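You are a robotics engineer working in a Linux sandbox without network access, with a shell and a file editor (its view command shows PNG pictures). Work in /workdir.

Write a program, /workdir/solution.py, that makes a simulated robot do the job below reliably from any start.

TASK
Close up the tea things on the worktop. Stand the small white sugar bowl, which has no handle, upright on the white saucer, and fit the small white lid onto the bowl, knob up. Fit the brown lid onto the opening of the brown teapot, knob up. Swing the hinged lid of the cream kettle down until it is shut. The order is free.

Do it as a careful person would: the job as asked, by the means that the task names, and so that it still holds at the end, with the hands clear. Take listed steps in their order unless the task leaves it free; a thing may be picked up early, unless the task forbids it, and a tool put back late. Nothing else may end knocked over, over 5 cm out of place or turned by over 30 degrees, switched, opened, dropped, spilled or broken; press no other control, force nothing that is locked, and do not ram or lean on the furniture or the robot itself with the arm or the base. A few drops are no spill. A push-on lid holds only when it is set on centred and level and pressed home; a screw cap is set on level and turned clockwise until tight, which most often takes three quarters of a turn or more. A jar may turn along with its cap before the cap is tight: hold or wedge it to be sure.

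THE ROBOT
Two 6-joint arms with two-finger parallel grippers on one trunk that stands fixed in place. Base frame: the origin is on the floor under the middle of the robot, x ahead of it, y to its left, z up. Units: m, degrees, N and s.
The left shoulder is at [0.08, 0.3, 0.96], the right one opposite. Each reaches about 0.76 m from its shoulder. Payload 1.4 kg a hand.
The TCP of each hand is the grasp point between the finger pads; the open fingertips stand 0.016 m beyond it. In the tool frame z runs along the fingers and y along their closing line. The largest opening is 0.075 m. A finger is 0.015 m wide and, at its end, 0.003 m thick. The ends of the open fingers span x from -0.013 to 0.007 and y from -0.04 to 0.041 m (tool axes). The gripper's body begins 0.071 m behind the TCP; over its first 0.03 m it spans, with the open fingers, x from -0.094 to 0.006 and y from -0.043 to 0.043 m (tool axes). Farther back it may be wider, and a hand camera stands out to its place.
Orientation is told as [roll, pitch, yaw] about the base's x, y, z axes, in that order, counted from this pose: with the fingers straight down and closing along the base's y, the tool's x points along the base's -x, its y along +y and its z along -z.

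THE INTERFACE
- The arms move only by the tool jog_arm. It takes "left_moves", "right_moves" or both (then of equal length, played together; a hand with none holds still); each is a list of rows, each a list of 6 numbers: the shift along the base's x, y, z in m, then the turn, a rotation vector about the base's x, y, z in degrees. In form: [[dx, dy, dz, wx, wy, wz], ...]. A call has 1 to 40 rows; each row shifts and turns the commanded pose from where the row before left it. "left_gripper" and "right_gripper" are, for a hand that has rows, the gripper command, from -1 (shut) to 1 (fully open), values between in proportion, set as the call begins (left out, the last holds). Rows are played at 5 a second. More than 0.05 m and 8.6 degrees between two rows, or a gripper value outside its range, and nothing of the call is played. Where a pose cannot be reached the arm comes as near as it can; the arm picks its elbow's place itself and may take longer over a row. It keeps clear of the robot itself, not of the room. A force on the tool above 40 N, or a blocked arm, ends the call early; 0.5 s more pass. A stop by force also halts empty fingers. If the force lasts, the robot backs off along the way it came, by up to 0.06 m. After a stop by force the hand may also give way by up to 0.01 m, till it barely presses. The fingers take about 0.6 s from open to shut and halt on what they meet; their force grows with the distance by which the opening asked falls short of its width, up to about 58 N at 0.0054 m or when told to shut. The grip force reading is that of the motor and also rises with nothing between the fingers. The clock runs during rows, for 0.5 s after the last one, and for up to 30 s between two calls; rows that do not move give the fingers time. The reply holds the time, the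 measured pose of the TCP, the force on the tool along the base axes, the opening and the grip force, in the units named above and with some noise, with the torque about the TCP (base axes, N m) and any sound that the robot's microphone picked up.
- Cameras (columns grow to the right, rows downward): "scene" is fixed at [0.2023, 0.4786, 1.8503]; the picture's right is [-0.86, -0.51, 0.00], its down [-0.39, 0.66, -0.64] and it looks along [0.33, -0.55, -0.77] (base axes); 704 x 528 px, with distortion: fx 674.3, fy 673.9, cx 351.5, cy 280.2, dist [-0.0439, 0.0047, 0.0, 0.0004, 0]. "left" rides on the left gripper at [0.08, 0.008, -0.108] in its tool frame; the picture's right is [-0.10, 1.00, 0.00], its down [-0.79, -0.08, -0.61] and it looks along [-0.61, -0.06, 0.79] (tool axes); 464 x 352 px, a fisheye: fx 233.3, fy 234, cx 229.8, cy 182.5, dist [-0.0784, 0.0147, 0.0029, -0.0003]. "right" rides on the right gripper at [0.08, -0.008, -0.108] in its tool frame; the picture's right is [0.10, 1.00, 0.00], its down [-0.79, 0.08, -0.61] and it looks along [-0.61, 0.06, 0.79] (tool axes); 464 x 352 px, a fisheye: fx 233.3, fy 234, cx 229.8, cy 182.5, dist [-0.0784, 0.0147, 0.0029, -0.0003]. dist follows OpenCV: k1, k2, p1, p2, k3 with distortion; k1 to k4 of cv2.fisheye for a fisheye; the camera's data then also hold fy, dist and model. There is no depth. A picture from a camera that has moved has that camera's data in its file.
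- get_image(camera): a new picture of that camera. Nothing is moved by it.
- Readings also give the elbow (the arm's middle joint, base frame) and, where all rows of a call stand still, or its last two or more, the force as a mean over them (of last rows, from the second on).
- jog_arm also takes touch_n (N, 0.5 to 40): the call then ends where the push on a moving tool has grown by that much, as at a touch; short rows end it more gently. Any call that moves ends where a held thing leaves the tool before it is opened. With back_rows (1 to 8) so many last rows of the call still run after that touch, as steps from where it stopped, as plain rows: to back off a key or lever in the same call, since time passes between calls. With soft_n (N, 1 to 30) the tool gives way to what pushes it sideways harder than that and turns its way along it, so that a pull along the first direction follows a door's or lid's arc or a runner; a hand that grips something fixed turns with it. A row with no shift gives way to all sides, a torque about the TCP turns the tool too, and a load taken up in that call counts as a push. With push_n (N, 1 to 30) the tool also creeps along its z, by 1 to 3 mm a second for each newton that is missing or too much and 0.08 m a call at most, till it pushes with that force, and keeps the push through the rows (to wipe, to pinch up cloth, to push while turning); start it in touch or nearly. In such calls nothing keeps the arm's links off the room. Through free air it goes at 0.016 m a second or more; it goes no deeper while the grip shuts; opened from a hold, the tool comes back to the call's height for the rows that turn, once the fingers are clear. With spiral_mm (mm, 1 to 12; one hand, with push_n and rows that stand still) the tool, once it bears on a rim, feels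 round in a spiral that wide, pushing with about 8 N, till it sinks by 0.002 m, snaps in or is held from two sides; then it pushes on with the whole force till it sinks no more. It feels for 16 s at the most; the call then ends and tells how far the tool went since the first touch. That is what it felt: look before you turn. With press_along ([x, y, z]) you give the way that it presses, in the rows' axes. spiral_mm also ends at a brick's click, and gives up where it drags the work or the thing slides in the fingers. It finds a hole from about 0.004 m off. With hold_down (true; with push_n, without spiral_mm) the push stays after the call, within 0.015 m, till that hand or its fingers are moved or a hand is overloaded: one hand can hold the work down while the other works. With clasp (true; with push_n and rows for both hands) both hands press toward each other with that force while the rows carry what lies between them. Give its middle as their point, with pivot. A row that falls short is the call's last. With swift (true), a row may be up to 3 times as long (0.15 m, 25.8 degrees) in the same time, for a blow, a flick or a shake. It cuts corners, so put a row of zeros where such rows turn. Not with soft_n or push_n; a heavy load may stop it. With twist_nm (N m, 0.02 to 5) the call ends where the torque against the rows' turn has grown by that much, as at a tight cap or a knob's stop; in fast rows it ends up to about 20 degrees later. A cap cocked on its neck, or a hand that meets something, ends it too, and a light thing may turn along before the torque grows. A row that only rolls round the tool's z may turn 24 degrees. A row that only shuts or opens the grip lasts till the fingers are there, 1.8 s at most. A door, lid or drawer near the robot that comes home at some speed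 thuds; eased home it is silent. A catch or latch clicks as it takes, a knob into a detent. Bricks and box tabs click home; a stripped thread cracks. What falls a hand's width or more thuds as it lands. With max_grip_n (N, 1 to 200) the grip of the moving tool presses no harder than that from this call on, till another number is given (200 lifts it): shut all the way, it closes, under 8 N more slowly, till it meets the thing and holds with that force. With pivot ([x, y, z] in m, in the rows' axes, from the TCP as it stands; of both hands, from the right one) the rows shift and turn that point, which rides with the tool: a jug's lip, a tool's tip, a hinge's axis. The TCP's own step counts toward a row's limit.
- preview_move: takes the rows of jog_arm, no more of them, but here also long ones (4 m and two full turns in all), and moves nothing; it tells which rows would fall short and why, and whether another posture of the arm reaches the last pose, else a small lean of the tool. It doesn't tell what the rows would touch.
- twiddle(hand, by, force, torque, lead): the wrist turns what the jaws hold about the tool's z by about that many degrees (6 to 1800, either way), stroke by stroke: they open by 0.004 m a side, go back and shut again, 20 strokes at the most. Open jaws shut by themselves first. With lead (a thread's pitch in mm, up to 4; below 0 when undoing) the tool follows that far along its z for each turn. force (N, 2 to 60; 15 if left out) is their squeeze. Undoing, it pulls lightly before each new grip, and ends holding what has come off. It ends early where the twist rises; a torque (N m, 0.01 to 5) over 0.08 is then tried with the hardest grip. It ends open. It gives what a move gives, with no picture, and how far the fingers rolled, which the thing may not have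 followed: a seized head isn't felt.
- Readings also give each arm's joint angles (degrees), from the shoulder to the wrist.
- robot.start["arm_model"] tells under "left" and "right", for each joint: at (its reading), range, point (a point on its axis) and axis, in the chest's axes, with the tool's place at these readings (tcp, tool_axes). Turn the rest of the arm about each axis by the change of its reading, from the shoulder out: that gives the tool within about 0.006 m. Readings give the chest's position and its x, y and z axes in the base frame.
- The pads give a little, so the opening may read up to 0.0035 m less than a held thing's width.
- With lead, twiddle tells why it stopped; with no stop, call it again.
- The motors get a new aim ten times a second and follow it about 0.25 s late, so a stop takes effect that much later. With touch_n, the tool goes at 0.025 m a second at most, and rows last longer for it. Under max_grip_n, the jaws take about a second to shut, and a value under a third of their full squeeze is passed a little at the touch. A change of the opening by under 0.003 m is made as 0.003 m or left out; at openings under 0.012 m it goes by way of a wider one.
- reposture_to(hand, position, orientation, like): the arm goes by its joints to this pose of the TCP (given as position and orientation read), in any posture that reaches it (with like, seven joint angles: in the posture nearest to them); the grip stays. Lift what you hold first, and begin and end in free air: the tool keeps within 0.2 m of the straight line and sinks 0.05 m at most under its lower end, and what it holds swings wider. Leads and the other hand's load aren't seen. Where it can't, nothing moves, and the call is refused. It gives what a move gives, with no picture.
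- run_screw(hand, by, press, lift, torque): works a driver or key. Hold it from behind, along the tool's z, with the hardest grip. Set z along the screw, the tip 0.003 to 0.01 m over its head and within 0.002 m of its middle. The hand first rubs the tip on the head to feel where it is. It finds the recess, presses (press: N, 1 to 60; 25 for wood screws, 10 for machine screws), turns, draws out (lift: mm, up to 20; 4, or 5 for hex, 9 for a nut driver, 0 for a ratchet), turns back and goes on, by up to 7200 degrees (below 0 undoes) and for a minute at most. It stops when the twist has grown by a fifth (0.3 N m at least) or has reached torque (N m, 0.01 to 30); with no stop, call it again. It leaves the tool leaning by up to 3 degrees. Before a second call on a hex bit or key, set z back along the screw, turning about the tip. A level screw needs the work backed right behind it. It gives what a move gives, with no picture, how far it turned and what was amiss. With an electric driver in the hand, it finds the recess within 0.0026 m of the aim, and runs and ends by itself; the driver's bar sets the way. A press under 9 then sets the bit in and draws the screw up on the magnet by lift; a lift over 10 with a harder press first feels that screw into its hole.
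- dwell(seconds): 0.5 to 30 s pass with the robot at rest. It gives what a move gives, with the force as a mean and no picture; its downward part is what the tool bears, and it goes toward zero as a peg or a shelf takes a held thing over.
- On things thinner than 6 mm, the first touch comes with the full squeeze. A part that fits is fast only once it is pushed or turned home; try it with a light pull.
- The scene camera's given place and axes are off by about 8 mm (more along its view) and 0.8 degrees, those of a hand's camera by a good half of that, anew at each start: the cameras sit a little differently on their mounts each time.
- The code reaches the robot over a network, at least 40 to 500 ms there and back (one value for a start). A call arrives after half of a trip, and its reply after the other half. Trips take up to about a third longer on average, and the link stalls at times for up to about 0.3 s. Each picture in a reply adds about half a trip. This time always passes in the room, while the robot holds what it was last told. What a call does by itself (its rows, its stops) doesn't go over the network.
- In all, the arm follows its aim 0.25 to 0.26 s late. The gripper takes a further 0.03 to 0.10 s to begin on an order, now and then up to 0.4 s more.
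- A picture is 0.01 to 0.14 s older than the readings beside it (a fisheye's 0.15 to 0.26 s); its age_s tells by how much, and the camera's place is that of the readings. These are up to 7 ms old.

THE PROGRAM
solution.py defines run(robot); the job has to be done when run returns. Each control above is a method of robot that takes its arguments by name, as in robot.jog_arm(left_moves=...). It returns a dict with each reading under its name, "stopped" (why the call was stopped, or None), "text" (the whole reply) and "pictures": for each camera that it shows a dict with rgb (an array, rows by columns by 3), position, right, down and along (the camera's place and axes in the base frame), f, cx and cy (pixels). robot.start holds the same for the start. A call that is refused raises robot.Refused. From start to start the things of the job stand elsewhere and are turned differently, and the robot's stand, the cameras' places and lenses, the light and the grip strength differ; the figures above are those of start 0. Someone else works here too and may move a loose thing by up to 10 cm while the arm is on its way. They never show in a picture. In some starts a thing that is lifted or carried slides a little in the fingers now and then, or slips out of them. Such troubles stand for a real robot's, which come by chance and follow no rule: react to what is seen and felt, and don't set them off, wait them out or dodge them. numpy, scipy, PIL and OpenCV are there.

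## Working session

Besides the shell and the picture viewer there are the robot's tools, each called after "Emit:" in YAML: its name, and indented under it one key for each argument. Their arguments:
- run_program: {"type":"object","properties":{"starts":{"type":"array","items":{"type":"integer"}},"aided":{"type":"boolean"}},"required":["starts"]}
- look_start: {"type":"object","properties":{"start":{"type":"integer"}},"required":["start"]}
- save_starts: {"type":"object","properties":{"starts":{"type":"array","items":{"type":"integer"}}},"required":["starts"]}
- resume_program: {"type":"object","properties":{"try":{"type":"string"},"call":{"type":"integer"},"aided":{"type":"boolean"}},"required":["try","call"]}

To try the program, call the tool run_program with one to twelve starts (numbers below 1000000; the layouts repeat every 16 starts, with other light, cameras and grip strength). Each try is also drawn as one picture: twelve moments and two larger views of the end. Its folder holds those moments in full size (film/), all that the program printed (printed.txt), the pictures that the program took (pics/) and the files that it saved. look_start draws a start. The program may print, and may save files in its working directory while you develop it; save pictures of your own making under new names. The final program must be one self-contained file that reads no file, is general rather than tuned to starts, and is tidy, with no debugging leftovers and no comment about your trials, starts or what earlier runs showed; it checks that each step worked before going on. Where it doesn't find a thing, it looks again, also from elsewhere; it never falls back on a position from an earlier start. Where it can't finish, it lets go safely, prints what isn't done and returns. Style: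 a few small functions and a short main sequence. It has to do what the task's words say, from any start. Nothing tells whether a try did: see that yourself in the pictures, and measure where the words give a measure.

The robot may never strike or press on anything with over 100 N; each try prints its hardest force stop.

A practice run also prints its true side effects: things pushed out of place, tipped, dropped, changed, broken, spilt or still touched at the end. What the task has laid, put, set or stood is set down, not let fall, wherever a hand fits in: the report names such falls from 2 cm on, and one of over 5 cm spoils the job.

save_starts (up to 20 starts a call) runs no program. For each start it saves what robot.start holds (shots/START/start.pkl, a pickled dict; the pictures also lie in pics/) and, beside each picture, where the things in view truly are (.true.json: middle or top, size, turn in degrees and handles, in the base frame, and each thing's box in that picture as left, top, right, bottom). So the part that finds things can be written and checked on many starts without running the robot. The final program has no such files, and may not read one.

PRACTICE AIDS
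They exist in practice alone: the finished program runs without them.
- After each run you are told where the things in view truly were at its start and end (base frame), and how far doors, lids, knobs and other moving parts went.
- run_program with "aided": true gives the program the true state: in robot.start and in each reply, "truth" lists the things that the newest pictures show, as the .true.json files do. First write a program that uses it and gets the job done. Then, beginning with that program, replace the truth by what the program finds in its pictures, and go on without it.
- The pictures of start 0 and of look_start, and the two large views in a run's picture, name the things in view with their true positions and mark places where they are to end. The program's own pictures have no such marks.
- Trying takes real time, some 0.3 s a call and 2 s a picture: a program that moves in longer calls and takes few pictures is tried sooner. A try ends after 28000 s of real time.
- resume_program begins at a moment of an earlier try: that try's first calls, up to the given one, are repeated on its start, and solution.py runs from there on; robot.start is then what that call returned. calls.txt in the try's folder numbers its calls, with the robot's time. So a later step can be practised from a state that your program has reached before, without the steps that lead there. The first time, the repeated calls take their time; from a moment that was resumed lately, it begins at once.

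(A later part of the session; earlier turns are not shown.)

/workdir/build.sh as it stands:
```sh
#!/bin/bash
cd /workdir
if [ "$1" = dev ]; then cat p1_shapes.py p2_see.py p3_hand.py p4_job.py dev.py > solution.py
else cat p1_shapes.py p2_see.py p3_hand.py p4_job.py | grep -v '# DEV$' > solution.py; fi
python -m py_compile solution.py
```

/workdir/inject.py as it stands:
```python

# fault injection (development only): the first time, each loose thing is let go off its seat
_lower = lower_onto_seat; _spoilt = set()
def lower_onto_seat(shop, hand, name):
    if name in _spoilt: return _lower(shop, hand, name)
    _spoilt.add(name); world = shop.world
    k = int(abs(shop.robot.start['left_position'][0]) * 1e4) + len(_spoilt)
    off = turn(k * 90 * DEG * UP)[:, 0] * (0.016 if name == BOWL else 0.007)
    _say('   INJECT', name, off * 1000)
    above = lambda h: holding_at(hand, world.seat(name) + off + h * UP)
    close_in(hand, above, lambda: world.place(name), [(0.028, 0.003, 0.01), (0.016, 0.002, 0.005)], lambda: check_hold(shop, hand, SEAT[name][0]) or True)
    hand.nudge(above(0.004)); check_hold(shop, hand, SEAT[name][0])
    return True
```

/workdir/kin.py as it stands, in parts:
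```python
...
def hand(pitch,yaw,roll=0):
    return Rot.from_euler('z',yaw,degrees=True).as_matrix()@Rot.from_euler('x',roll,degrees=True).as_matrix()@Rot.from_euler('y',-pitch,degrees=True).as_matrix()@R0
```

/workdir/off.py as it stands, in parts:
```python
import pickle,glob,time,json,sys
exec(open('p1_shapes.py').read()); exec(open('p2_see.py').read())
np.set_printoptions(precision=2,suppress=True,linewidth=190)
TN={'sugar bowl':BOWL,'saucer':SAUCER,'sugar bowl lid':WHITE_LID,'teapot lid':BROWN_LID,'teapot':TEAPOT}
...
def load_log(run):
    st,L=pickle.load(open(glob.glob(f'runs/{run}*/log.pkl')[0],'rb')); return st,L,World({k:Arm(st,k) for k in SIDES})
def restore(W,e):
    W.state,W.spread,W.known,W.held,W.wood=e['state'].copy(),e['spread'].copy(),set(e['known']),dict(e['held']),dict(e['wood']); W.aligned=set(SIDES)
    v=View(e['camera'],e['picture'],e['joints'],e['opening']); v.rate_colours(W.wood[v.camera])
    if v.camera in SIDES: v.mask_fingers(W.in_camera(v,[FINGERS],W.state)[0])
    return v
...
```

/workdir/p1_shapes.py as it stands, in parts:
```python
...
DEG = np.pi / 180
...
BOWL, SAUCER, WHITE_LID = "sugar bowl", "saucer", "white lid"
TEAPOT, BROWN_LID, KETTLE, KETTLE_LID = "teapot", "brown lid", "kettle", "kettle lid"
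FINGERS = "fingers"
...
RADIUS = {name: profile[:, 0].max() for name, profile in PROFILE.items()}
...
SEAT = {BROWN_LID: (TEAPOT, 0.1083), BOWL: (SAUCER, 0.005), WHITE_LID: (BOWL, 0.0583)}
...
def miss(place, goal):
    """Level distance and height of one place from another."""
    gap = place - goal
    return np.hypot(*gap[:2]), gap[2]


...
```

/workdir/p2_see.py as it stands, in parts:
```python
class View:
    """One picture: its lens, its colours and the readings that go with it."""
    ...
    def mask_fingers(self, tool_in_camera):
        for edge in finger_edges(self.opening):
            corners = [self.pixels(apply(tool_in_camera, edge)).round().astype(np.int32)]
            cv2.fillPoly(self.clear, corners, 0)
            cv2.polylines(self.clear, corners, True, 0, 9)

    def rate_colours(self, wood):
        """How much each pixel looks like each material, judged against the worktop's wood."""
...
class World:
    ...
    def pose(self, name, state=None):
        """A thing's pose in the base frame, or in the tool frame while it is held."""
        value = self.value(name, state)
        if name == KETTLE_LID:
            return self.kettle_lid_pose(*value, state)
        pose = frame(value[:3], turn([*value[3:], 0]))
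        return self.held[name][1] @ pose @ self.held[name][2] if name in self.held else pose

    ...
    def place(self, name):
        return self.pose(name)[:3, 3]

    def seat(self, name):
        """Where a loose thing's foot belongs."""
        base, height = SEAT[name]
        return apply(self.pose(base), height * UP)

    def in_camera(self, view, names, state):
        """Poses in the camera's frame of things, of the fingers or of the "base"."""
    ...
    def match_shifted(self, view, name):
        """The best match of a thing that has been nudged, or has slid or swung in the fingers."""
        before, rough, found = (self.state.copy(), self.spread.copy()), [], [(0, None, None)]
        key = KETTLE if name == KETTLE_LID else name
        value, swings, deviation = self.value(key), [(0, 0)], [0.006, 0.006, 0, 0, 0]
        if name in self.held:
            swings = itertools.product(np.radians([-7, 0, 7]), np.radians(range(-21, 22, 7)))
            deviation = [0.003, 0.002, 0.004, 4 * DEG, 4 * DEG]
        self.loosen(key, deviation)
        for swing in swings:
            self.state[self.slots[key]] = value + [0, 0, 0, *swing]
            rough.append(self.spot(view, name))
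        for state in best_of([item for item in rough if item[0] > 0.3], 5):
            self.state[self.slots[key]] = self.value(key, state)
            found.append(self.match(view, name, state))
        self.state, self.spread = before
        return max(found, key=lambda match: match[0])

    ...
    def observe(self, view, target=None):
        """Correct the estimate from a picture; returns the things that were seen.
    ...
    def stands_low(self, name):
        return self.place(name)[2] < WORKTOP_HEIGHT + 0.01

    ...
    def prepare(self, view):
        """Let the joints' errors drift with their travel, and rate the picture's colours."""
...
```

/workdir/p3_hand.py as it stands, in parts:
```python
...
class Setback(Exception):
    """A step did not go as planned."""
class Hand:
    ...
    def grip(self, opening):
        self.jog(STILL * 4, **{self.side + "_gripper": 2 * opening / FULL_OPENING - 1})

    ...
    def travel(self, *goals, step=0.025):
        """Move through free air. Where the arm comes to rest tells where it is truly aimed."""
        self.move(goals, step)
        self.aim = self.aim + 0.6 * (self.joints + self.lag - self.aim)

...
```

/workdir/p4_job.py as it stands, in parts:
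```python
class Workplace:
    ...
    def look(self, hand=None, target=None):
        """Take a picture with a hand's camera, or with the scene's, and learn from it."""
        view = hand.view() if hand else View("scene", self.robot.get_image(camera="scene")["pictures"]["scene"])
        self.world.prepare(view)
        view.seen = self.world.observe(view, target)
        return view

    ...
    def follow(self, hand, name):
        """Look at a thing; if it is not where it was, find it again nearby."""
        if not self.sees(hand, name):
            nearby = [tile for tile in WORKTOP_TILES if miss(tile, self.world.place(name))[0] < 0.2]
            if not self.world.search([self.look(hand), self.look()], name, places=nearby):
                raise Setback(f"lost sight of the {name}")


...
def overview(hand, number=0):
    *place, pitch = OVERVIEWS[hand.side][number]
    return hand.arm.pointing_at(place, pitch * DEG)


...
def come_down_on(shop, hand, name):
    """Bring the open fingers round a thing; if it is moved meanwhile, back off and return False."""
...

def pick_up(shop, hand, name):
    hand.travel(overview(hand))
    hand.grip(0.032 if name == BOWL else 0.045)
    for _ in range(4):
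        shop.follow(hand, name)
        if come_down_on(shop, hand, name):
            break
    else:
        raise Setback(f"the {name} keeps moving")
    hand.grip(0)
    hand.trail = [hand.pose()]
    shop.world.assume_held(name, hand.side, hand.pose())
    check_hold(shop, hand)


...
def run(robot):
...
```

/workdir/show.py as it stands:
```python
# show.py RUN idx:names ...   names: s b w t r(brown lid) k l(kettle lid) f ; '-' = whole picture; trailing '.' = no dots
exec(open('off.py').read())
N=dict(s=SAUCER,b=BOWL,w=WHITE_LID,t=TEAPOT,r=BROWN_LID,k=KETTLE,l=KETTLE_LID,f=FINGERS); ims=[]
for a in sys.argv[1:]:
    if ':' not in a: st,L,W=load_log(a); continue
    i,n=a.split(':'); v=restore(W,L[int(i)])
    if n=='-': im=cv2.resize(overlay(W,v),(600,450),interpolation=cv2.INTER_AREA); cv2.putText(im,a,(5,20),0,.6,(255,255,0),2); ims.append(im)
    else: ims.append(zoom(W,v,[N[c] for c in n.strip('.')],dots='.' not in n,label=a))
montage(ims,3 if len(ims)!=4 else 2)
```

```bash
cd /workdir && cp p2_see.py p2_see.bak && python - <<'E'
s=open('p2_see.py').read()
s=s.replace('''        """The best match of a thing that has been nudged, or has slid or swung in the fingers."""''','''        """The best match of a thing that has been nudged, has swung in the fingers or sits askew."""''')
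s=s.replace('''        if name in self.held:
            swings = itertools.product(np.radians([-7, 0, 7]), np.radians(range(-21, 22, 7)))
            deviation = [0.003, 0.002, 0.004, 4 * DEG, 4 * DEG]
''','''        if name in self.held:
            swings = itertools.product(np.radians([-7, 0, 7]), np.radians(range(-21, 22, 7)))
            deviation = [0.003, 0.002, 0.004, 4 * DEG, 4 * DEG]
        elif not self.stands_low(key):
            swings = itertools.product(np.radians([-10, 0, 10]), repeat=2)
            deviation = [0.004, 0.004, 0.002, 3 * DEG, 3 * DEG]
''')
open('p2_see.py','w').write(s)
E
cat > t38.py <<'E'
# t38.py RUNS : replay the looks after each release of a lid
exec(open('off.py').read())
import os
from multiprocessing import Pool
np.set_printoptions(precision=1)
def go(run):
    st,L,W=load_log(run); out=[]
    for i,e in enumerate(L):
        n=e['target']
        if 'let_go' in e['who'] and 'let_go' not in L[i-1]['who'] and n in (BROWN_LID,WHITE_LID):
            restore(W,e); W.state,W.spread=e['state0'].copy(),e['spread0'].copy()
            if W.stands_low(n): continue
            W.last_joints={}; line=''
            for j in range(i,min(i+5,len(L))):
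                f=L[j]; v=View(f['camera'],f['picture'],f['joints'],f['opening'])
                if j>i: W.prepare(v)
                else: v.rate_colours(W.wood[v.camera]); v.mask_fingers(W.in_camera(v,[FINGERS],W.state)[0])
                seen=W.observe(v,f['target']); q=W.notes[n]
                off,high=miss(W.place(n),W.seat(n)); tilt=np.arccos(min(1,W.pose(n)[:3,2]@W.pose(SEAT[n][0])[:3,2]))
                if j<i+2: line+=f"{q[1]*100:.0f}>{(q[2] or 0)*100:.0f} "
                if j in(i+1,i+4): line+=f"[off {off*1e3:.1f} hi {high*1e3:.1f} t {tilt/DEG:.0f} m {(abs(high)+RADIUS[n]*tilt)*1e3:.1f}] "
            T=[t['tilt'] for t in L[i+1]['truth'] if TN.get(t['name'])==n]
            out.append(f"{run[:3]}/{run[9:]:3} {i:3} {n[:5]} true {T} {line}")
    return out
if __name__=='__main__':
    runs=[os.path.basename(r) for p in sys.argv[1:] for r in sorted(glob.glob(f'runs/{p}*'))]
    with Pool(2) as pool: R=pool.map(go,runs)
    for l in sorted((l for r in R for l in r),key=lambda l:(l.split()[2],'true [0]' in l)): print(l)
E
OMP_NUM_THREADS=1 python t38.py 028 027 026 024 023
```

```text
028/19   37 brown true [13] 36>81 79>0 [off 7.7 hi 1.9 t 12 m 11.0] [off 7.7 hi 2.3 t 12 m 11.5] 
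028/22   28 brown true [13] 44>86 84>0 [off 8.1 hi 1.9 t 12 m 11.0] [off 8.0 hi 1.9 t 12 m 10.9] 
028/37   31 brown true [9] 71>90 87>0 [off 4.9 hi 1.0 t 9 m 7.9] [off 5.1 hi 1.2 t 9 m 8.1] 
028/22   78 brown true [0] 89>0 83>0 [off 2.7 hi 0.2 t 1 m 1.1] [off 3.5 hi 0.1 t 1 m 0.8] 
028/37   52 brown true [0] 82>0 84>0 [off 1.6 hi 0.2 t 2 m 1.4] [off 1.8 hi 0.4 t 1 m 1.4] 
027/17   29 brown true [0] 80>0 80>0 [off 3.0 hi -0.6 t 2 m 1.8] [off 2.8 hi -0.3 t 2 m 1.6] 
027/18   26 brown true [0] 76>0 72>79 [off 0.6 hi -0.0 t 2 m 1.4] [off 0.3 hi 0.1 t 2 m 1.4] 
027/19   32 brown true [0] 63>76 75>0 [off 2.9 hi -0.2 t 2 m 1.6] [off 2.8 hi -0.1 t 2 m 1.4] 
027/22   35 brown true [0] 74>76 71>92 [off 2.3 hi -0.5 t 1 m 1.1] [off 1.3 hi 0.0 t 0 m 0.1] 
027/37   27 brown true [0] 76>0 72>88 [off 1.9 hi -0.9 t 1 m 1.6] [off 1.3 hi -0.1 t 1 m 0.6] 
027/47   31 brown true [0] 89>0 87>0 [off 2.0 hi -0.2 t 2 m 1.7] [off 1.7 hi -0.1 t 2 m 1.8] 
026/16   28 brown true [0] 71>83 82>0 [off 1.4 hi 0.1 t 2 m 1.4] [off 1.9 hi 0.6 t 2 m 1.9] 
026/20   32 brown true [0] 92>0 84>0 [off 2.0 hi -0.3 t 0 m 0.6] [off 3.0 hi -0.4 t 0 m 0.5] 
026/21   29 brown true [0] 66>97 93>0 [off 2.4 hi -0.6 t 1 m 1.1] [off 3.6 hi -0.7 t 0 m 0.8] 
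026/25   30 brown true [0] 83>0 75>77 [off 1.4 hi 0.5 t 2 m 1.9] [off 2.7 hi 0.2 t 2 m 1.5] 
026/28   39 brown true [0] 79>0 77>0 [off 1.3 hi -0.6 t 2 m 2.3] [off 1.5 hi -0.4 t 2 m 2.0] 
026/31   35 brown true [0] 74>80 73>87 [off 2.9 hi -0.3 t 0 m 0.5] [off 2.9 hi 0.4 t 1 m 0.8] 
024/12   29 brown true [0] 95>0 83>0 [off 2.1 hi -3.6 t 0 m 3.8] [off 2.3 hi -3.2 t 0 m 3.4] 
024/13   32 brown true [0] 63>86 89>0 [off 3.8 hi -4.0 t 0 m 4.3] [off 5.0 hi -3.8 t 0 m 4.1] 
024/14   29 brown true [0] 95>0 92>0 [off 0.5 hi -3.8 t 1 m 4.4] [off 1.2 hi -3.8 t 1 m 4.2] 
024/15   34 brown true [0] 89>0 89>0 [off 0.9 hi -3.7 t 0 m 4.0] [off 0.6 hi -3.5 t 0 m 3.7] 
024/6    29 brown true [0] 88>0 79>0 [off 2.1 hi -3.7 t 0 m 4.0] [off 2.2 hi -3.4 t 1 m 3.8] 
024/9    35 brown true [0] 86>0 83>0 [off 4.4 hi -3.8 t 1 m 4.5] [off 3.2 hi -3.9 t 1 m 4.9] 
023/10   48 brown true [0] 86>0 98>0 [off 2.3 hi -4.6 t 1 m 5.1] [off 2.9 hi -4.4 t 1 m 5.2] 
023/11   30 brown true [0] 85>0 74>87 [off 2.2 hi -1.3 t 1 m 1.8] [off 3.4 hi -1.3 t 0 m 1.5] 
023/4    32 brown true [0] 97>0 89>0 [off 1.0 hi -4.3 t 1 m 5.1] [off 1.1 hi -4.1 t 2 m 5.3] 
023/8    32 brown true [0] 77>0 86>0 [off 4.9 hi -3.2 t 0 m 3.6] [off 3.3 hi -2.5 t 1 m 3.3] 
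023/9    95 brown true [0] 95>0 89>0 [off 2.9 hi -3.2 t 0 m 3.4] [off 1.7 hi -2.7 t 1 m 3.6] 
028/19   97 white true [11] 68>85 82>0 [off 6.3 hi 4.5 t 11 m 12.1] [off 6.8 hi 5.4 t 11 m 12.9] 
028/22  134 white true [12] 84>0 86>0 [off 7.6 hi 5.1 t 11 m 12.7] [off 7.3 hi 5.5 t 11 m 13.1] 
028/37  109 white true [14] 85>0 79>0 [off 9.4 hi 5.2 t 12 m 13.7] [off 9.2 hi 5.6 t 12 m 14.1] 
028/19  116 white true [0] 80>0 80>0 [off 1.4 hi -0.5 t 1 m 1.1] [off 0.4 hi 0.2 t 1 m 0.8] 
028/22  153 white true [0] 78>0 81>0 [off 2.1 hi 0.1 t 1 m 0.7] [off 1.1 hi 0.5 t 1 m 1.0] 
028/37  127 white true [0] 70>71 72>73 [off 0.8 hi -0.9 t 1 m 1.6] [off 0.8 hi -0.0 t 1 m 0.6] 
027/17   73 white true [0] 84>0 83>0 [off 1.1 hi -0.6 t 1 m 1.3] [off 1.0 hi 0.1 t 1 m 0.7] 
027/18   68 white true [0] 82>0 77>0 [off 1.6 hi -0.4 t 1 m 1.1] [off 1.0 hi 0.4 t 1 m 0.9] 
027/19   80 white true [0] 90>0 87>0 [off 0.7 hi -0.2 t 1 m 0.8] [off 1.1 hi -0.0 t 1 m 0.6] 
027/22   77 white true [0] 75>0 74>71 [off 1.4 hi -0.5 t 1 m 1.2] [off 0.8 hi 0.0 t 1 m 0.6] 
027/37   66 white true [0] 73>72 69>69 [off 1.5 hi -0.1 t 1 m 0.6] [off 0.9 hi 0.2 t 1 m 0.7] 
027/47   69 white true [0] 81>0 85>0 [off 1.6 hi -0.7 t 1 m 1.2] [off 1.0 hi 0.1 t 1 m 0.6] 
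026/16   80 white true [0] 77>0 82>0 [off 0.9 hi -0.9 t 1 m 1.5] [off 0.6 hi -0.2 t 1 m 0.6] 
026/20   79 white true [0] 89>0 87>0 [off 1.3 hi -1.5 t 0 m 1.6] [off 0.6 hi -0.6 t 0 m 0.6] 
026/21   69 white true [0] 73>73 73>73 [off 0.4 hi 0.2 t 2 m 1.6] [off 0.8 hi -0.5 t 2 m 1.7] 
026/25   69 white true [0] 79>0 82>0 [off 1.7 hi -0.3 t 1 m 0.9] [off 0.7 hi 0.4 t 1 m 0.9] 
026/28   89 white true [0] 78>0 78>0 [off 1.5 hi -0.6 t 1 m 1.2] [off 0.8 hi 0.0 t 1 m 0.5] 
026/31   72 white true [0] 83>0 88>0 [off 0.8 hi -0.5 t 1 m 1.1] [off 0.7 hi 0.2 t 1 m 0.7] 
024/12   80 white true [0] 84>0 79>0 [off 1.9 hi -1.6 t 1 m 2.0] [off 0.7 hi -0.2 t 1 m 0.6] 
024/13   77 white true [0] 75>0 83>0 [off 1.4 hi -1.3 t 0 m 1.6] [off 0.6 hi -0.2 t 0 m 0.5] 
024/14  101 white true [0] 83>0 83>0 [off 1.5 hi -0.1 t 1 m 0.8] [off 0.6 hi 0.4 t 1 m 0.9] 
024/15   75 white true [0] 85>0 86>0 [off 0.8 hi -2.2 t 1 m 2.7] [off 1.1 hi -0.4 t 1 m 0.8] 
024/6    68 white true [0] 80>0 83>0 [off 0.7 hi -1.9 t 1 m 2.3] [off 0.6 hi -0.5 t 1 m 0.9] 
024/9    99 white true [0] 79>0 81>0 [off 1.6 hi -0.2 t 1 m 0.7] [off 0.7 hi 0.4 t 1 m 0.9] 
023/10   86 white true [0] 88>0 83>0 [off 1.7 hi -1.8 t 1 m 2.3] [off 0.5 hi -0.0 t 0 m 0.4] 
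023/11   72 white true [0] 87>0 84>0 [off 1.2 hi -2.4 t 0 m 2.7] [off 0.6 hi -1.5 t 0 m 1.7] 
023/4    79 white true [0] 56>75 75>0 [off 3.2 hi -4.1 t 0 m 4.4] [off 1.0 hi -2.3 t 0 m 2.6] 
023/8    74 white true [0] 83>0 82>0 [off 1.2 hi -2.6 t 0 m 2.9] [off 0.8 hi -0.8 t 0 m 1.1] 
023/9   142 white true [0] 82>0 81>0 [off 1.7 hi -0.3 t 1 m 1.0] [off 0.7 hi 0.5 t 1 m 1.0] 
```

```bash
cd /workdir; sed -i 's/^_lower = lower_onto_seat; _spoilt = set()/_lower = lower_onto_seat; _spoilt = {BOWL}/' inject.py && ./build.sh dev && cat inject.py >> solution.py && python -m py_compile solution.py
```

```text
(no output)
```

Emit:
run_program:
  starts: [19,23,24,26]
  aided: true

```text
start 19: the program ran to its end; ended at 741 s after 421 calls; force stops 0; side effects: none; picture: runs/029_start19/film.png
truly, at the start (base frame, m): sugar bowl middle [0.55, 0.08, 0.942], turned 90.0 degrees; saucer middle [0.401, -0.092, 0.919], turned 114.0 degrees; sugar bowl lid middle [0.371, 0.143, 0.928], turned 105.0 degrees; teapot lid middle [0.386, -0.287, 0.93], turned -63.0 degrees; teapot middle [0.615, -0.253, 0.969], turned 106.0 degrees; kettle lid middle [0.699, 0.103, 1.166], turned to 81.8 degrees (shut 0.0, open 82.0); top pantry counter drawer middle [0.575, -0.119, 0.778], slid to 0.0 (shut 0.0, open 0.475); sponge middle [0.478, 0.19, 0.926]; mug middle [0.85, -0.182, 0.957], turned 90.0 degrees; kettle middle [0.7, 0.081, 1.008], turned 90.0 degrees; second pantry counter drawer middle [0.575, -0.119, 0.634], slid to 0.0 (shut 0.0, open 0.475)
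truly, at the end (base frame, m): sugar bowl middle [0.4, -0.092, 0.947], turned 74.0 degrees; saucer middle [0.401, -0.092, 0.919], turned 114.0 degrees; sugar bowl lid middle [0.4, -0.091, 0.991], turned 100.0 degrees; teapot lid middle [0.618, -0.251, 1.04], turned -65.0 degrees; teapot middle [0.615, -0.253, 0.969], turned 106.0 degrees; kettle lid middle [0.7, 0.053, 1.109], turned to -0.0 degrees (shut 0.0, open 82.0); sponge middle [0.478, 0.19, 0.926]
truly, parts that move: kettle lid turns from 0 (shut) to 82 (open) degrees: 81.8 at the start, -0 to 81.8 on the way, -0 at the end; top pantry counter drawer slides from 0 (shut) to 475 (open) mm: 0 at the start, 0 to 0 on the way, 0 at the end; second pantry counter drawer slides from 0 (shut) to 475 (open) mm: 0 at the start, 0 to 0 on the way, 0 at the end; kettle switch turns from 0 (shut) to 14 (open) degrees: 0 at the start, 0 to 0 on the way, 0 at the end
Setback in put_on: lost sight of the brown lid
Setback in put_on: lost sight of the brown lid
Setback in put_on: lost sight of the brown lid
Setback in put_on: lost sight of the brown lid
Setback in put_on: lost sight of the brown lid
Not done: brown lid
pics 124 cpu 69

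start 23: the program ran to its end; ended at 625 s after 374 calls; force stops 0; side effects: none; picture: runs/029_start23/film.png
truly, at the start (base frame, m): sugar bowl middle [0.55, 0.08, 0.942], turned 90.0 degrees; saucer middle [0.387, -0.002, 0.919], turned -13.0 degrees; sugar bowl lid middle [0.369, 0.134, 0.928], turned -90.0 degrees; teapot lid middle [0.424, -0.222, 0.93], turned 17.0 degrees; teapot middle [0.59, -0.197, 0.969], turned -94.0 degrees; kettle lid middle [0.699, 0.103, 1.166], turned to 81.8 degrees (shut 0.0, open 82.0); sponge middle [0.478, 0.19, 0.926]; top pantry counter drawer middle [0.575, -0.119, 0.778], slid to 0.0 (shut 0.0, open 0.475); mug middle [0.85, -0.182, 0.957], turned 90.0 degrees; kettle middle [0.7, 0.081, 1.008], turned 90.0 degrees; second pantry counter drawer middle [0.575, -0.119, 0.634], slid to 0.0 (shut 0.0, open 0.475)
truly, at the end (base frame, m): sugar bowl middle [0.388, -0.003, 0.947], turned 84.0 degrees; saucer middle [0.387, -0.002, 0.919], turned -13.0 degrees; sugar bowl lid middle [0.389, -0.003, 0.991], turned -111.0 degrees; teapot lid middle [0.59, -0.2, 1.039], turned 4.0 degrees; teapot middle [0.59, -0.198, 0.969], turned -94.0 degrees; kettle lid middle [0.698, 0.054, 1.109], turned to -0.0 degrees (shut 0.0, open 82.0); sponge middle [0.478, 0.19, 0.926]
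truly, parts that move: kettle lid turns from 0 (shut) to 82 (open) degrees: 81.8 at the start, 0 to 81.8 on the way, -0 at the end; top pantry counter drawer slides from 0 (shut) to 475 (open) mm: 0 at the start, 0 to 0 on the way, 0 at the end; second pantry counter drawer slides from 0 (shut) to 475 (open) mm: 0 at the start, 0 to 0 on the way, 0 at the end; kettle switch turns from 0 (shut) to 14 (open) degrees: 0 at the start, 0 to 0 on the way, 0 at the end
All done.
pics 110 cpu 51

start 24: the program ran to its end; ended at 917 s after 474 calls; force stops 0; side effects: none; picture: runs/029_start24/film.png
truly, at the start (base frame, m): sugar bowl middle [0.55, 0.08, 0.942], turned 90.0 degrees; saucer middle [0.401, -0.1, 0.919], turned -2.0 degrees; sugar bowl lid middle [0.449, 0.04, 0.928], turned 180.0 degrees; teapot lid middle [0.399, -0.254, 0.93], turned -43.0 degrees; teapot middle [0.645, -0.182, 0.969], turned -154.0 degrees; kettle lid middle [0.699, 0.103, 1.166], turned to 81.8 degrees (shut 0.0, open 82.0); sponge middle [0.478, 0.19, 0.926]; top pantry counter drawer middle [0.575, -0.119, 0.778], slid to 0.0 (shut 0.0, open 0.475); mug middle [0.85, -0.182, 0.957], turned 90.0 degrees; kettle middle [0.7, 0.081, 1.008], turned 90.0 degrees; second pantry counter drawer middle [0.575, -0.119, 0.634], slid to 0.0 (shut 0.0, open 0.475)
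truly, at the end (base frame, m): sugar bowl middle [0.4, -0.099, 0.947], turned 73.0 degrees; saucer middle [0.401, -0.1, 0.919], turned -2.0 degrees; sugar bowl lid middle [0.4, -0.099, 0.991], turned 154.0 degrees; teapot lid middle [0.642, -0.182, 1.039], turned -39.0 degrees; teapot middle [0.645, -0.183, 0.969], turned -154.0 degrees; kettle lid middle [0.7, 0.053, 1.109], turned to -0.0 degrees (shut 0.0, open 82.0); sponge middle [0.478, 0.19, 0.926]
truly, parts that move: kettle lid turns from 0 (shut) to 82 (open) degrees: 81.8 at the start, -0 to 81.8 on the way, -0 at the end; top pantry counter drawer slides from 0 (shut) to 475 (open) mm: 0 at the start, 0 to 0 on the way, 0 at the end; second pantry counter drawer slides from 0 (shut) to 475 (open) mm: 0 at the start, 0 to 0 on the way, 0 at the end; kettle switch turns from 0 (shut) to 14 (open) degrees: 0 at the start, 0 to 0 on the way, 0 at the end
Setback in put_on: stopped in row 13 (right hand): the held thing left the tool; the commanded pose is now the measured one
Setback in put_on: stopped in row 7 (left hand): the held thing left the tool; the commanded pose is now the measured one
All done.
pics 139 cpu 60

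start 26: the program ran to its end; ended at 641 s after 384 calls; force stops 0; side effects: none; picture: runs/029_start26/film.png
truly, at the start (base frame, m): sugar bowl middle [0.548, 0.057, 0.942], turned -14.0 degrees; saucer middle [0.401, -0.062, 0.919], turned -95.0 degrees; sugar bowl lid middle [0.43, 0.07, 0.928], turned 90.0 degrees; teapot lid middle [0.368, -0.227, 0.93], turned -96.0 degrees; teapot middle [0.665, -0.217, 0.969], turned -54.0 degrees; kettle lid middle [0.699, 0.103, 1.166], turned to 81.8 degrees (shut 0.0, open 82.0); sponge middle [0.478, 0.19, 0.926]; top pantry counter drawer middle [0.575, -0.119, 0.778], slid to 0.0 (shut 0.0, open 0.475); mug middle [0.85, -0.182, 0.957], turned 90.0 degrees; kettle middle [0.7, 0.081, 1.008], turned 90.0 degrees; second pantry counter drawer middle [0.575, -0.119, 0.634], slid to 0.0 (shut 0.0, open 0.475)
truly, at the end (base frame, m): sugar bowl middle [0.401, -0.062, 0.947], turned -19.0 degrees; saucer middle [0.401, -0.062, 0.919], turned -95.0 degrees; sugar bowl lid middle [0.401, -0.061, 0.991], turned 66.0 degrees; teapot lid middle [0.668, -0.22, 1.039], turned -100.0 degrees; teapot middle [0.665, -0.217, 0.969], turned -54.0 degrees; kettle lid middle [0.699, 0.053, 1.109], turned to -0.0 degrees (shut 0.0, open 82.0); sponge middle [0.478, 0.19, 0.926]
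truly, parts that move: kettle lid turns from 0 (shut) to 82 (open) degrees: 81.8 at the start, 0 to 81.8 on the way, -0 at the end; top pantry counter drawer slides from 0 (shut) to 475 (open) mm: 0 at the start, 0 to 0 on the way, 0 at the end; second pantry counter drawer slides from 0 (shut) to 475 (open) mm: 0 at the start, 0 to 0 on the way, 0 at the end; kettle switch turns from 0 (shut) to 14 (open) degrees: 0 at the start, 0 to 0 on the way, 0 at the end
All done.
pics 114 cpu 59
```

```bash
cd /workdir; grep -v 'view<' runs/029_start19/trace.txt | awk '/INJECT brown/{f=1} f&&/look|LEFT|SETB|SEARCH|SURV|pick_up/{print}' | sed 's/  */ /g; s/\[ /[/g' | cut -c1-190 | head -40; for r in runs/029*; do echo == $r; grep -h 'INJECT\|LEFT\|FINAL' $r/trace.txt | sed 's/  */ /g; s/\[ /[/g' | cut -c1-120; done
```

```text
 look23 r tea+56,77 bro+70,85 ket+50,73>72 kl+47,93 miss [0.8 3.1 -14.6] c0.0 
 look24 r tea+60,80 bro+70,91 ket+52,77 kl+54,93 miss [0. 2.4 -6. ] c0.1 
 look25 r tea+57,82 bro+64,92 ket+51,76 kl+47,92 miss [-0.4 0.6 2.6] c0.2 
 look26 r tea+57,78 bro+57,89 ket+44,69>69 kl+38,91 miss [0.8 -0.7 3.1] c0.0 
 look27 r tea+54,74>71 bro+54,53>89 ket+53,79 kl+44,93 miss [0.1 0.1 -8.9] c0.1 
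 look28 r sug+31,50>48 tea+53,75 bro+52,84 ket+55,80 kl+67,95 miss [0.2 0.2 -2. ] c0.0 
 LEFT brown lid to seat [9.9 -1.2 1.5] tilt [-12.1 2.6] TRUE [4 -1 2] 13
 look29 s sau+94,98 sug+83,89 whi+82,93 tea+61,67>67 bro+44,62 ket+67,81 kl+71,57 
 look30 l sau+96,97 sug+71,87 whi+82,87 tea+56,96 ket+54,77 kl+67,66 miss [-0.6 2.9 0.3] c0.1 
 look31 r sau+92,98 sug+66,85 whi+89,87 tea+60,65>66 bro+58,82 ket+43,76 miss [-0.2 -1.5 0.4] c0.2 
 SURVEYED done: ['kettle lid'] unknown: set()
#126 t268 r travel<pick_up p [330 -241 1099] o [0 -31 12] w75.0 
#127 t270 r grip<pick_up p [330 -240 1099] o [-1 -31 12] w45.1 
 look32 r sau+96,97 sug+65,82 whi+89,88 tea+66,77 bro-27,23>0 ket+28,66>63 miss [0.5 0.9 -0.2] c0.1 
 look33 r sau+96,97 sug+65,83 whi+89,87 tea+67,76 bro-27,22 ket+28,65>62 miss [0.7 0.9 -0.2] c0.1 
 look34 s sau+94,98 sug+83,89 whi+82,94 tea+59,61>61 bro+45,62 ket+67,83 kl+71,58 
 SEARCH 2 brown lid False [([25, 5], [703, -379, 910]), ([24, 5], [705, -379, 910]), ([23, 1], [624, -254, 1021]), ([20, 3], [711, -314, 910])]
!! SETBACK lost sight of the brown lid follow<pick_up
 look35 s sau+94,98 sug+83,89 whi+82,93 tea+60,55>55 ket+67,83 kl+71,57 
 look36 l sau+96,97 sug+70,88 whi+82,88 tea+52,94 ket+53,74>71 kl+70,69 miss [-0.3 1.9 0.7] c0.1 
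 look37 r sau+95,98 sug+66,85 whi+89,89 tea+62,60>59 ket+44,83 miss [0.3 0.1 -0.4] c0.1 
 SEARCH 3 brown lid True [([37, 24, 0], [621, -251, 1021]), ([25, 18, 0], [623, -252, 1022]), ([27, 4, 0], [703, -377, 910]), ([25, 4, 0], [703, -378, 910])]
 SURVEYED done: ['kettle lid'] unknown: set()
#145 t302 r travel<pick_up p [329 -241 1100] o [-1 -31 12] w75.0 
#146 t304 r grip<pick_up p [332 -240 1100] o [-1 -31 12] w45.1 
 look38 r sau+96,97 sug+64,84 whi+90,88 tea+67,76 bro-32,36>40 ket+30,70>0 miss [2.1 0.3 1. ] c0.0 
 look39 r sau+96,97 sug+65,87 whi+89,88 tea+68,79 bro-32,35 ket+31,69>69 miss [2.1 0.4 0.9] c0.1 
 look40 s sau+94,98 sug+83,89 whi+82,93 tea+59,63>63 bro+46,54 ket+67,83 kl+72,59 
 SEARCH 2 brown lid False [([23, 13], [622, -251, 1021]), ([26, 5], [702, -378, 910]), ([26, 4], [703, -378, 910]), ([19, 4], [732, -325, 910])]
!! SETBACK lost sight of the brown lid follow<pick_up
 look41 s sau+94,98 sug+83,89 whi+82,93 tea+60,54>54 ket+67,83 kl+71,59 
 look42 l sau+96,97 sug+72,78 whi+85,93 tea+61,98 ket+54,70>71 kl+80,80 miss [1.6 3.7 1.7] c0.1 
 look43 r sau+96,97 sug+66,84 whi+89,88 tea+62,61>62 ket+46,80 miss [1.3 0.3 0.4] c0.1 
 SEARCH 3 brown lid True [([33, 27, 0], [622, -251, 1020]), ([24, 20, 0], [623, -252, 1021]), ([25, 5, 0], [702, -377, 910]), ([25, 5, 0], [703, -378, 910])]
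 SURVEYED done: ['kettle lid'] unknown: set()
#164 t335 r travel<pick_up p [330 -240 1099] o [-1 -31 13] w75.0 
#165 t337 r grip<pick_up p [330 -240 1099] o [-1 -31 13] w45.1 
 look44 r sau+95,98 sug+65,87 whi+89,88 tea+66,77 bro-26,28>0 ket+29,66>67 miss [-0. 0.8 -0.4] c0.1 
 look45 r sau+96,97 sug+64,86 whi+89,87 tea+68,77 bro-26,30 ket+28,66>0 miss [-0.1 0.8 -0.3] c0.1 
 look46 s sau+94,98 sug+83,89 whi+82,93 tea+59,65>63 bro+48,59 ket+67,83 kl+71,58 
== runs/029_start19
 INJECT brown lid [7. 0. 0.]
 LEFT brown lid to seat [9.9 -1.2 1.5] tilt [-12.1 2.6] TRUE [4 -1 2] 13
 LEFT sugar bowl to seat [-0.9 0.6 0.9] tilt [0.2 0.1] TRUE [0 0 -1] 0
 INJECT white lid [0. 7. 0.]
 LEFT white lid to seat [0.3 8.3 5.7] tilt [-0.7 -12.8] TRUE [0 4 5] 13
 LEFT white lid to seat [0.7 1.2 -0.7] tilt [0.8 0.6] TRUE [0 1 0] 0
FINAL brown lid to seat [7. -1.7 2. ] tilt [-11.3 2. ] TRUE [4 -1 2] 13
FINAL sugar bowl to seat [-0.7 -0.3 0.4] tilt [-0.1 0.2] TRUE [-1 0 -1] 0
FINAL white lid to seat [0. 0.8 0. ] tilt [0.6 0.5] TRUE [0 1 0] 0
== runs/029_start23
 INJECT brown lid [-0. -7. 0.]
 LEFT brown lid to seat [2.9 -6.7 1.1] tilt [-0.5 10.2] TRUE [0 -5 2] 12
 LEFT brown lid to seat [2.9 0.6 -0.7] tilt [2. 1.] TRUE [0 1 1] 0
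 LEFT sugar bowl to seat [-0.1 -0. 0.7] tilt [0. -0.2] TRUE [0 -1 -1] 0
 INJECT white lid [7. -0. 0.]
 LEFT white lid to seat [7.5 1. 4.7] tilt [-10.1 -2.4] TRUE [4 1 5] 11
 LEFT white lid to seat [1.4 0.5 -0.5] tilt [0.9 0.8] TRUE [1 0 0] 0
FINAL brown lid to seat [-0.4 0.6 0.5] tilt [2.1 -0. ] TRUE [0 1 1] 0
FINAL sugar bowl to seat [0.9 -1.2 0.3] tilt [-0.1 0.1] TRUE [1 -1 -1] 0
FINAL white lid to seat [0.8 -0.1 0.2] tilt [0.6 0.5] TRUE [1 0 0] 0
== runs/029_start24
 INJECT brown lid [-0. -7. 0.]
 LEFT brown lid to seat [3.8 -7. 1.8] tilt [-3.2 10.2] TRUE [1 -5 2] 12
 LEFT brown lid to seat [0.5 2.3 0.1] tilt [2. 0.3] TRUE [0 2 1] 0
 LEFT sugar bowl to seat [-0. 0.2 0.8] tilt [0.2 0. ] TRUE [0 0 -1] 0
 INJECT white lid [7. -0. 0.]
 LEFT white lid to seat [7.7 0.1 4.8] tilt [-10.5 -0.8] TRUE [4 1 5] 11
 LEFT white lid to seat [0.1 0.8 -0.5] tilt [1. 0.8] TRUE [0 0 0] 0
FINAL brown lid to seat [0.1 1.5 0.4] tilt [2.3 -0.2] TRUE [0 2 1] 0
FINAL sugar bowl to seat [-0.5 0.3 0. ] tilt [0.1 0.3] TRUE [-1 1 -1] 0
FINAL white lid to seat [-0.6 0.5 0.4] tilt [0.8 0.5] TRUE [0 0 0] 0
== runs/029_start26
 INJECT brown lid [-7. -0. 0.]
 LEFT brown lid to seat [-3.7 -2.5 0.8] tilt [9.8 3.5] TRUE [-3 -2 3] 11
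 LEFT brown lid to seat [2.7 0.3 -1.6] tilt [0.7 -0.3] TRUE [1 -1 1] 0
 LEFT sugar bowl to seat [0.9 -1. -0.9] tilt [0.2 0.2] TRUE [0 0 -1] 0
 INJECT white lid [-0. -7. 0.]
 LEFT white lid to seat [0.4 -7.8 5.6] tilt [-0.3 10.8] TRUE [0 -4 5] 11
 LEFT white lid to seat [1.7 1.6 -0.7] tilt [0.9 0.5] TRUE [0 1 0] 0
FINAL brown lid to seat [2.8 -0.5 -0.6] tilt [-0.6 -0.1] TRUE [1 -1 1] 0
FINAL sugar bowl to seat [-0.1 -0.2 0.1] tilt [0.2 0.2] TRUE [0 0 -1] 0
FINAL white lid to seat [0.3 0.8 0.2] tilt [0.7 0.5] TRUE [0 1 0] 0
```

```bash
cd /workdir && python show.py 029_start19 31:- 32:- 31:t 32:t
```

```text
(no output)
```

View /workdir/v/a.png

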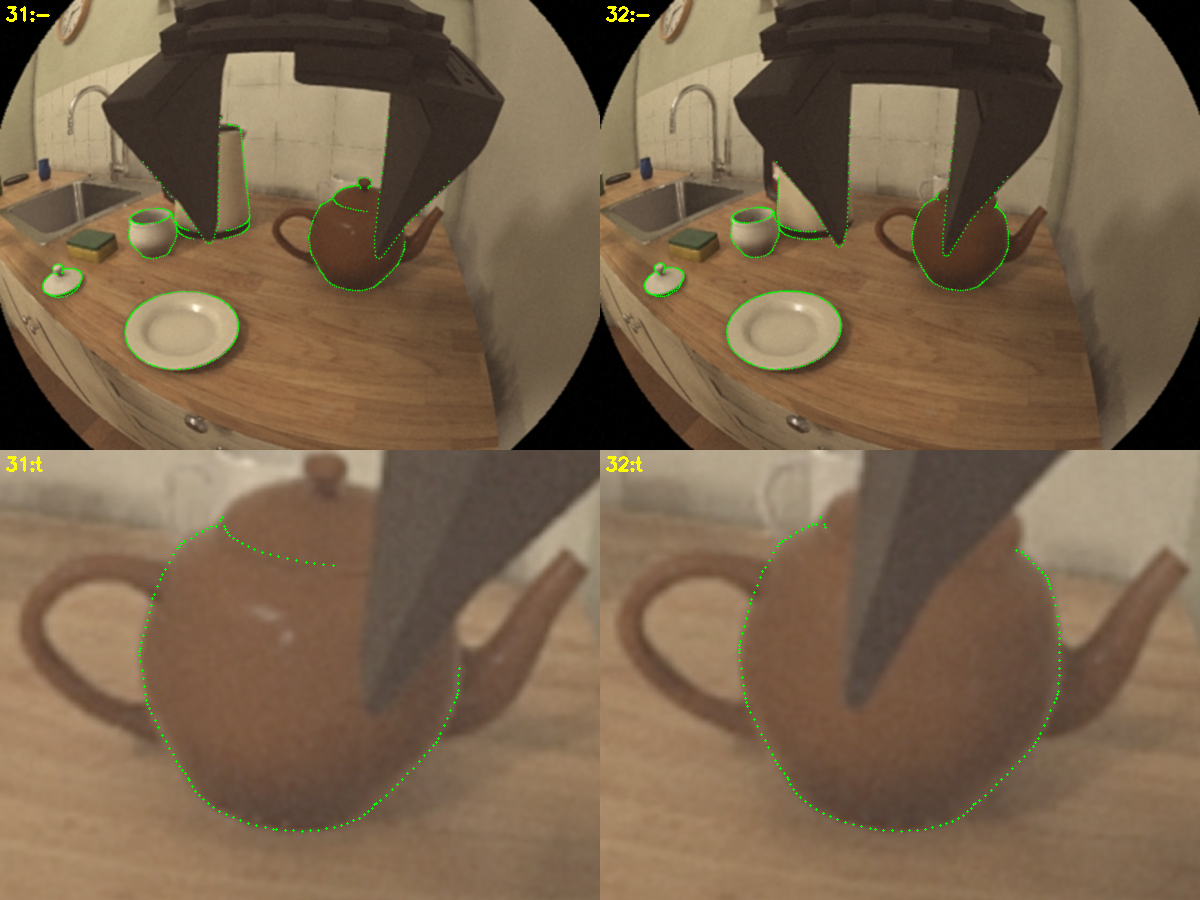

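```bash
cd /workdir && python - <<'E'
s=open('p4_job.py').read()
old=s[s.index("def pick_up("):s.index("    else:\n        raise Setback(f\"the {name} keeps moving\")")]
s=s.replace(old,'''def pick_up(shop, hand, name):
    """Take hold of a thing, following it if it is moved on the way."""
    hand.travel(overview(hand))
    shop.look(hand, name)
    hand.grip(0.032 if name == BOWL else 0.045)
    for _ in range(4):
        if come_down_on(shop, hand, name):
            break
        shop.follow(hand, name)
''')
open('p4_job.py','w').write(s)
E
./build.sh && awk 'length>105{print FILENAME":"FNR": "length": "$0}' p1_shapes.py p2_see.py p3_hand.py p4_job.py | grep -v '# DEV'; python - <<'E'
import ast,re
src=open('/workdir/solution.py').read(); t=ast.parse(src)
names=set()
for n in ast.walk(t):
    if isinstance(n,(ast.FunctionDef,ast.ClassDef)): names.add(n.name)
for n in t.body:
    if isinstance(n,ast.Assign):
        for x in ast.walk(n.targets[0]):
            if isinstance(x,ast.Name): names.add(x.id)
print('unused:',[n for n in names if len(re.findall(r'\b'+n+r'\b',src))<2])
print(sorted(((n.end_lineno-n.lineno+1,n.name) for n in ast.walk(t) if isinstance(n,ast.FunctionDef)),reverse=True)[:10]); print(len(src.splitlines()))
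E
python -m pyflakes solution.py 2>&1 | head
```

```text
p1_shapes.py:186: 111:     keep = np.r_[(dome[:, 0] > KETTLE_LID_FRONT) & ~hidden_by(KNOB_PROFILE, dome - KNOB_FOOT, eye - KNOB_FOOT),
p2_see.py:162: 108:         hinge = frame(axes=turn(bearing * UP)) @ frame([HINGE_RADIUS, 0, HINGE_HEIGHT], turn([0, angle, 0]))
p2_see.py:245: 109:             slope = self.slopes(lambda trial: (view.pixels(seen(trial)) * normals).sum(1), view, name, state)
p2_see.py:276: 106:         counts = [int(3 * np.abs(view.pixels(points + axis) - pixels).max() / gap + 0.5) for axis in axes]
p2_see.py:279: 106:         merit = np.concatenate([view.rate_outline(name, view.pixels(points + part[:, None]), normals, gap)
p2_see.py:282: 107:         return merit[best], self.state + self.spread @ slope.T @ np.linalg.solve(spread, grid[best] @ axes)
p2_see.py:367: 107:             guesses = [guess for view in views[-3:] for guess in self.standing_guesses(view, name, places)]
p2_see.py:372: 123:             scores = sorted((self.rate(view, name) * self.support(view, name, self.state) for view in views), reverse=True)
p2_see.py:402: 108:                     self.loosen(name, [5e-4] * 3 + [DEG] * 2 if name in self.held else [2e-4] * 2 + [0] * 3)
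p2_see.py:403: 112:                 if self.track(view, name, closely=name == target or name in self.held or self.stands_low(name)):
p2_see.py:415: 115:         return (min(miss(place, arm.points[0])[0] for arm in self.arms.values()) < (0.68 if name in SEAT else 0.85)
p3_hand.py:52: 110:                 self.reading = self.robot.jog_arm(**{self.side + "_moves": rows[first:first + 40]}, **options)
p3_hand.py:53: 112:                 trouble = self.reading["stopped"] or ("out of reach" in self.reading["text"] and "out of reach")
p3_hand.py:76: 107:         return np.outer(np.diff(3 * time ** 2 - 2 * time ** 3), np.r_[shift, np.degrees(turning)]).tolist()
p3_hand.py:90: 117:             expected = self.FRICTION * np.tanh((joints - before) / DEG) + self.lead(joints, WEIGHT.get(self.load, 0))
p3_hand.py:104: 108:         short = self.arm.step_toward(self.joints, now @ read_pose(self.reading, self.side), self.goal, 0.02)
p4_job.py:13: 112:         view = hand.view() if hand else View("scene", self.robot.get_image(camera="scene")["pictures"]["scene"])
p4_job.py:117: 111:     cramped = any(np.less(miss(camera, world.place(other)), [RADIUS[other] + 0.03, HEIGHT[other] + 0.03]).all()
p4_job.py:134: 107:     if shop.sees(hand, name) and close_in(hand, above, lambda: PAD, stages, lambda: shop.sees(hand, name)):
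p4_job.py:191: 112:             if np.linalg.norm(way - world.place(other)[:2], axis=1).min() < RADIUS[name] + RADIUS[other] + 0.01]
p4_job.py:286: 110:     close_in(hand, at_knob, lambda: PAD, [(0.04, 0.01, 0.01), (0.018, 0.005, 0.005)], lambda: shop.look(hand))
unused: []
[(30, 'latch_kettle_lid'), (25, 'spot'), (25, 'outline'), (24, 'fit'), (20, 'tip_kettle_lid'), (20, 'match_shifted'), (20, 'lower_onto_seat'), (19, 'survey'), (19, 'search'), (18, 'prepare')]
1202
python3.13: No module named pyflakes
```

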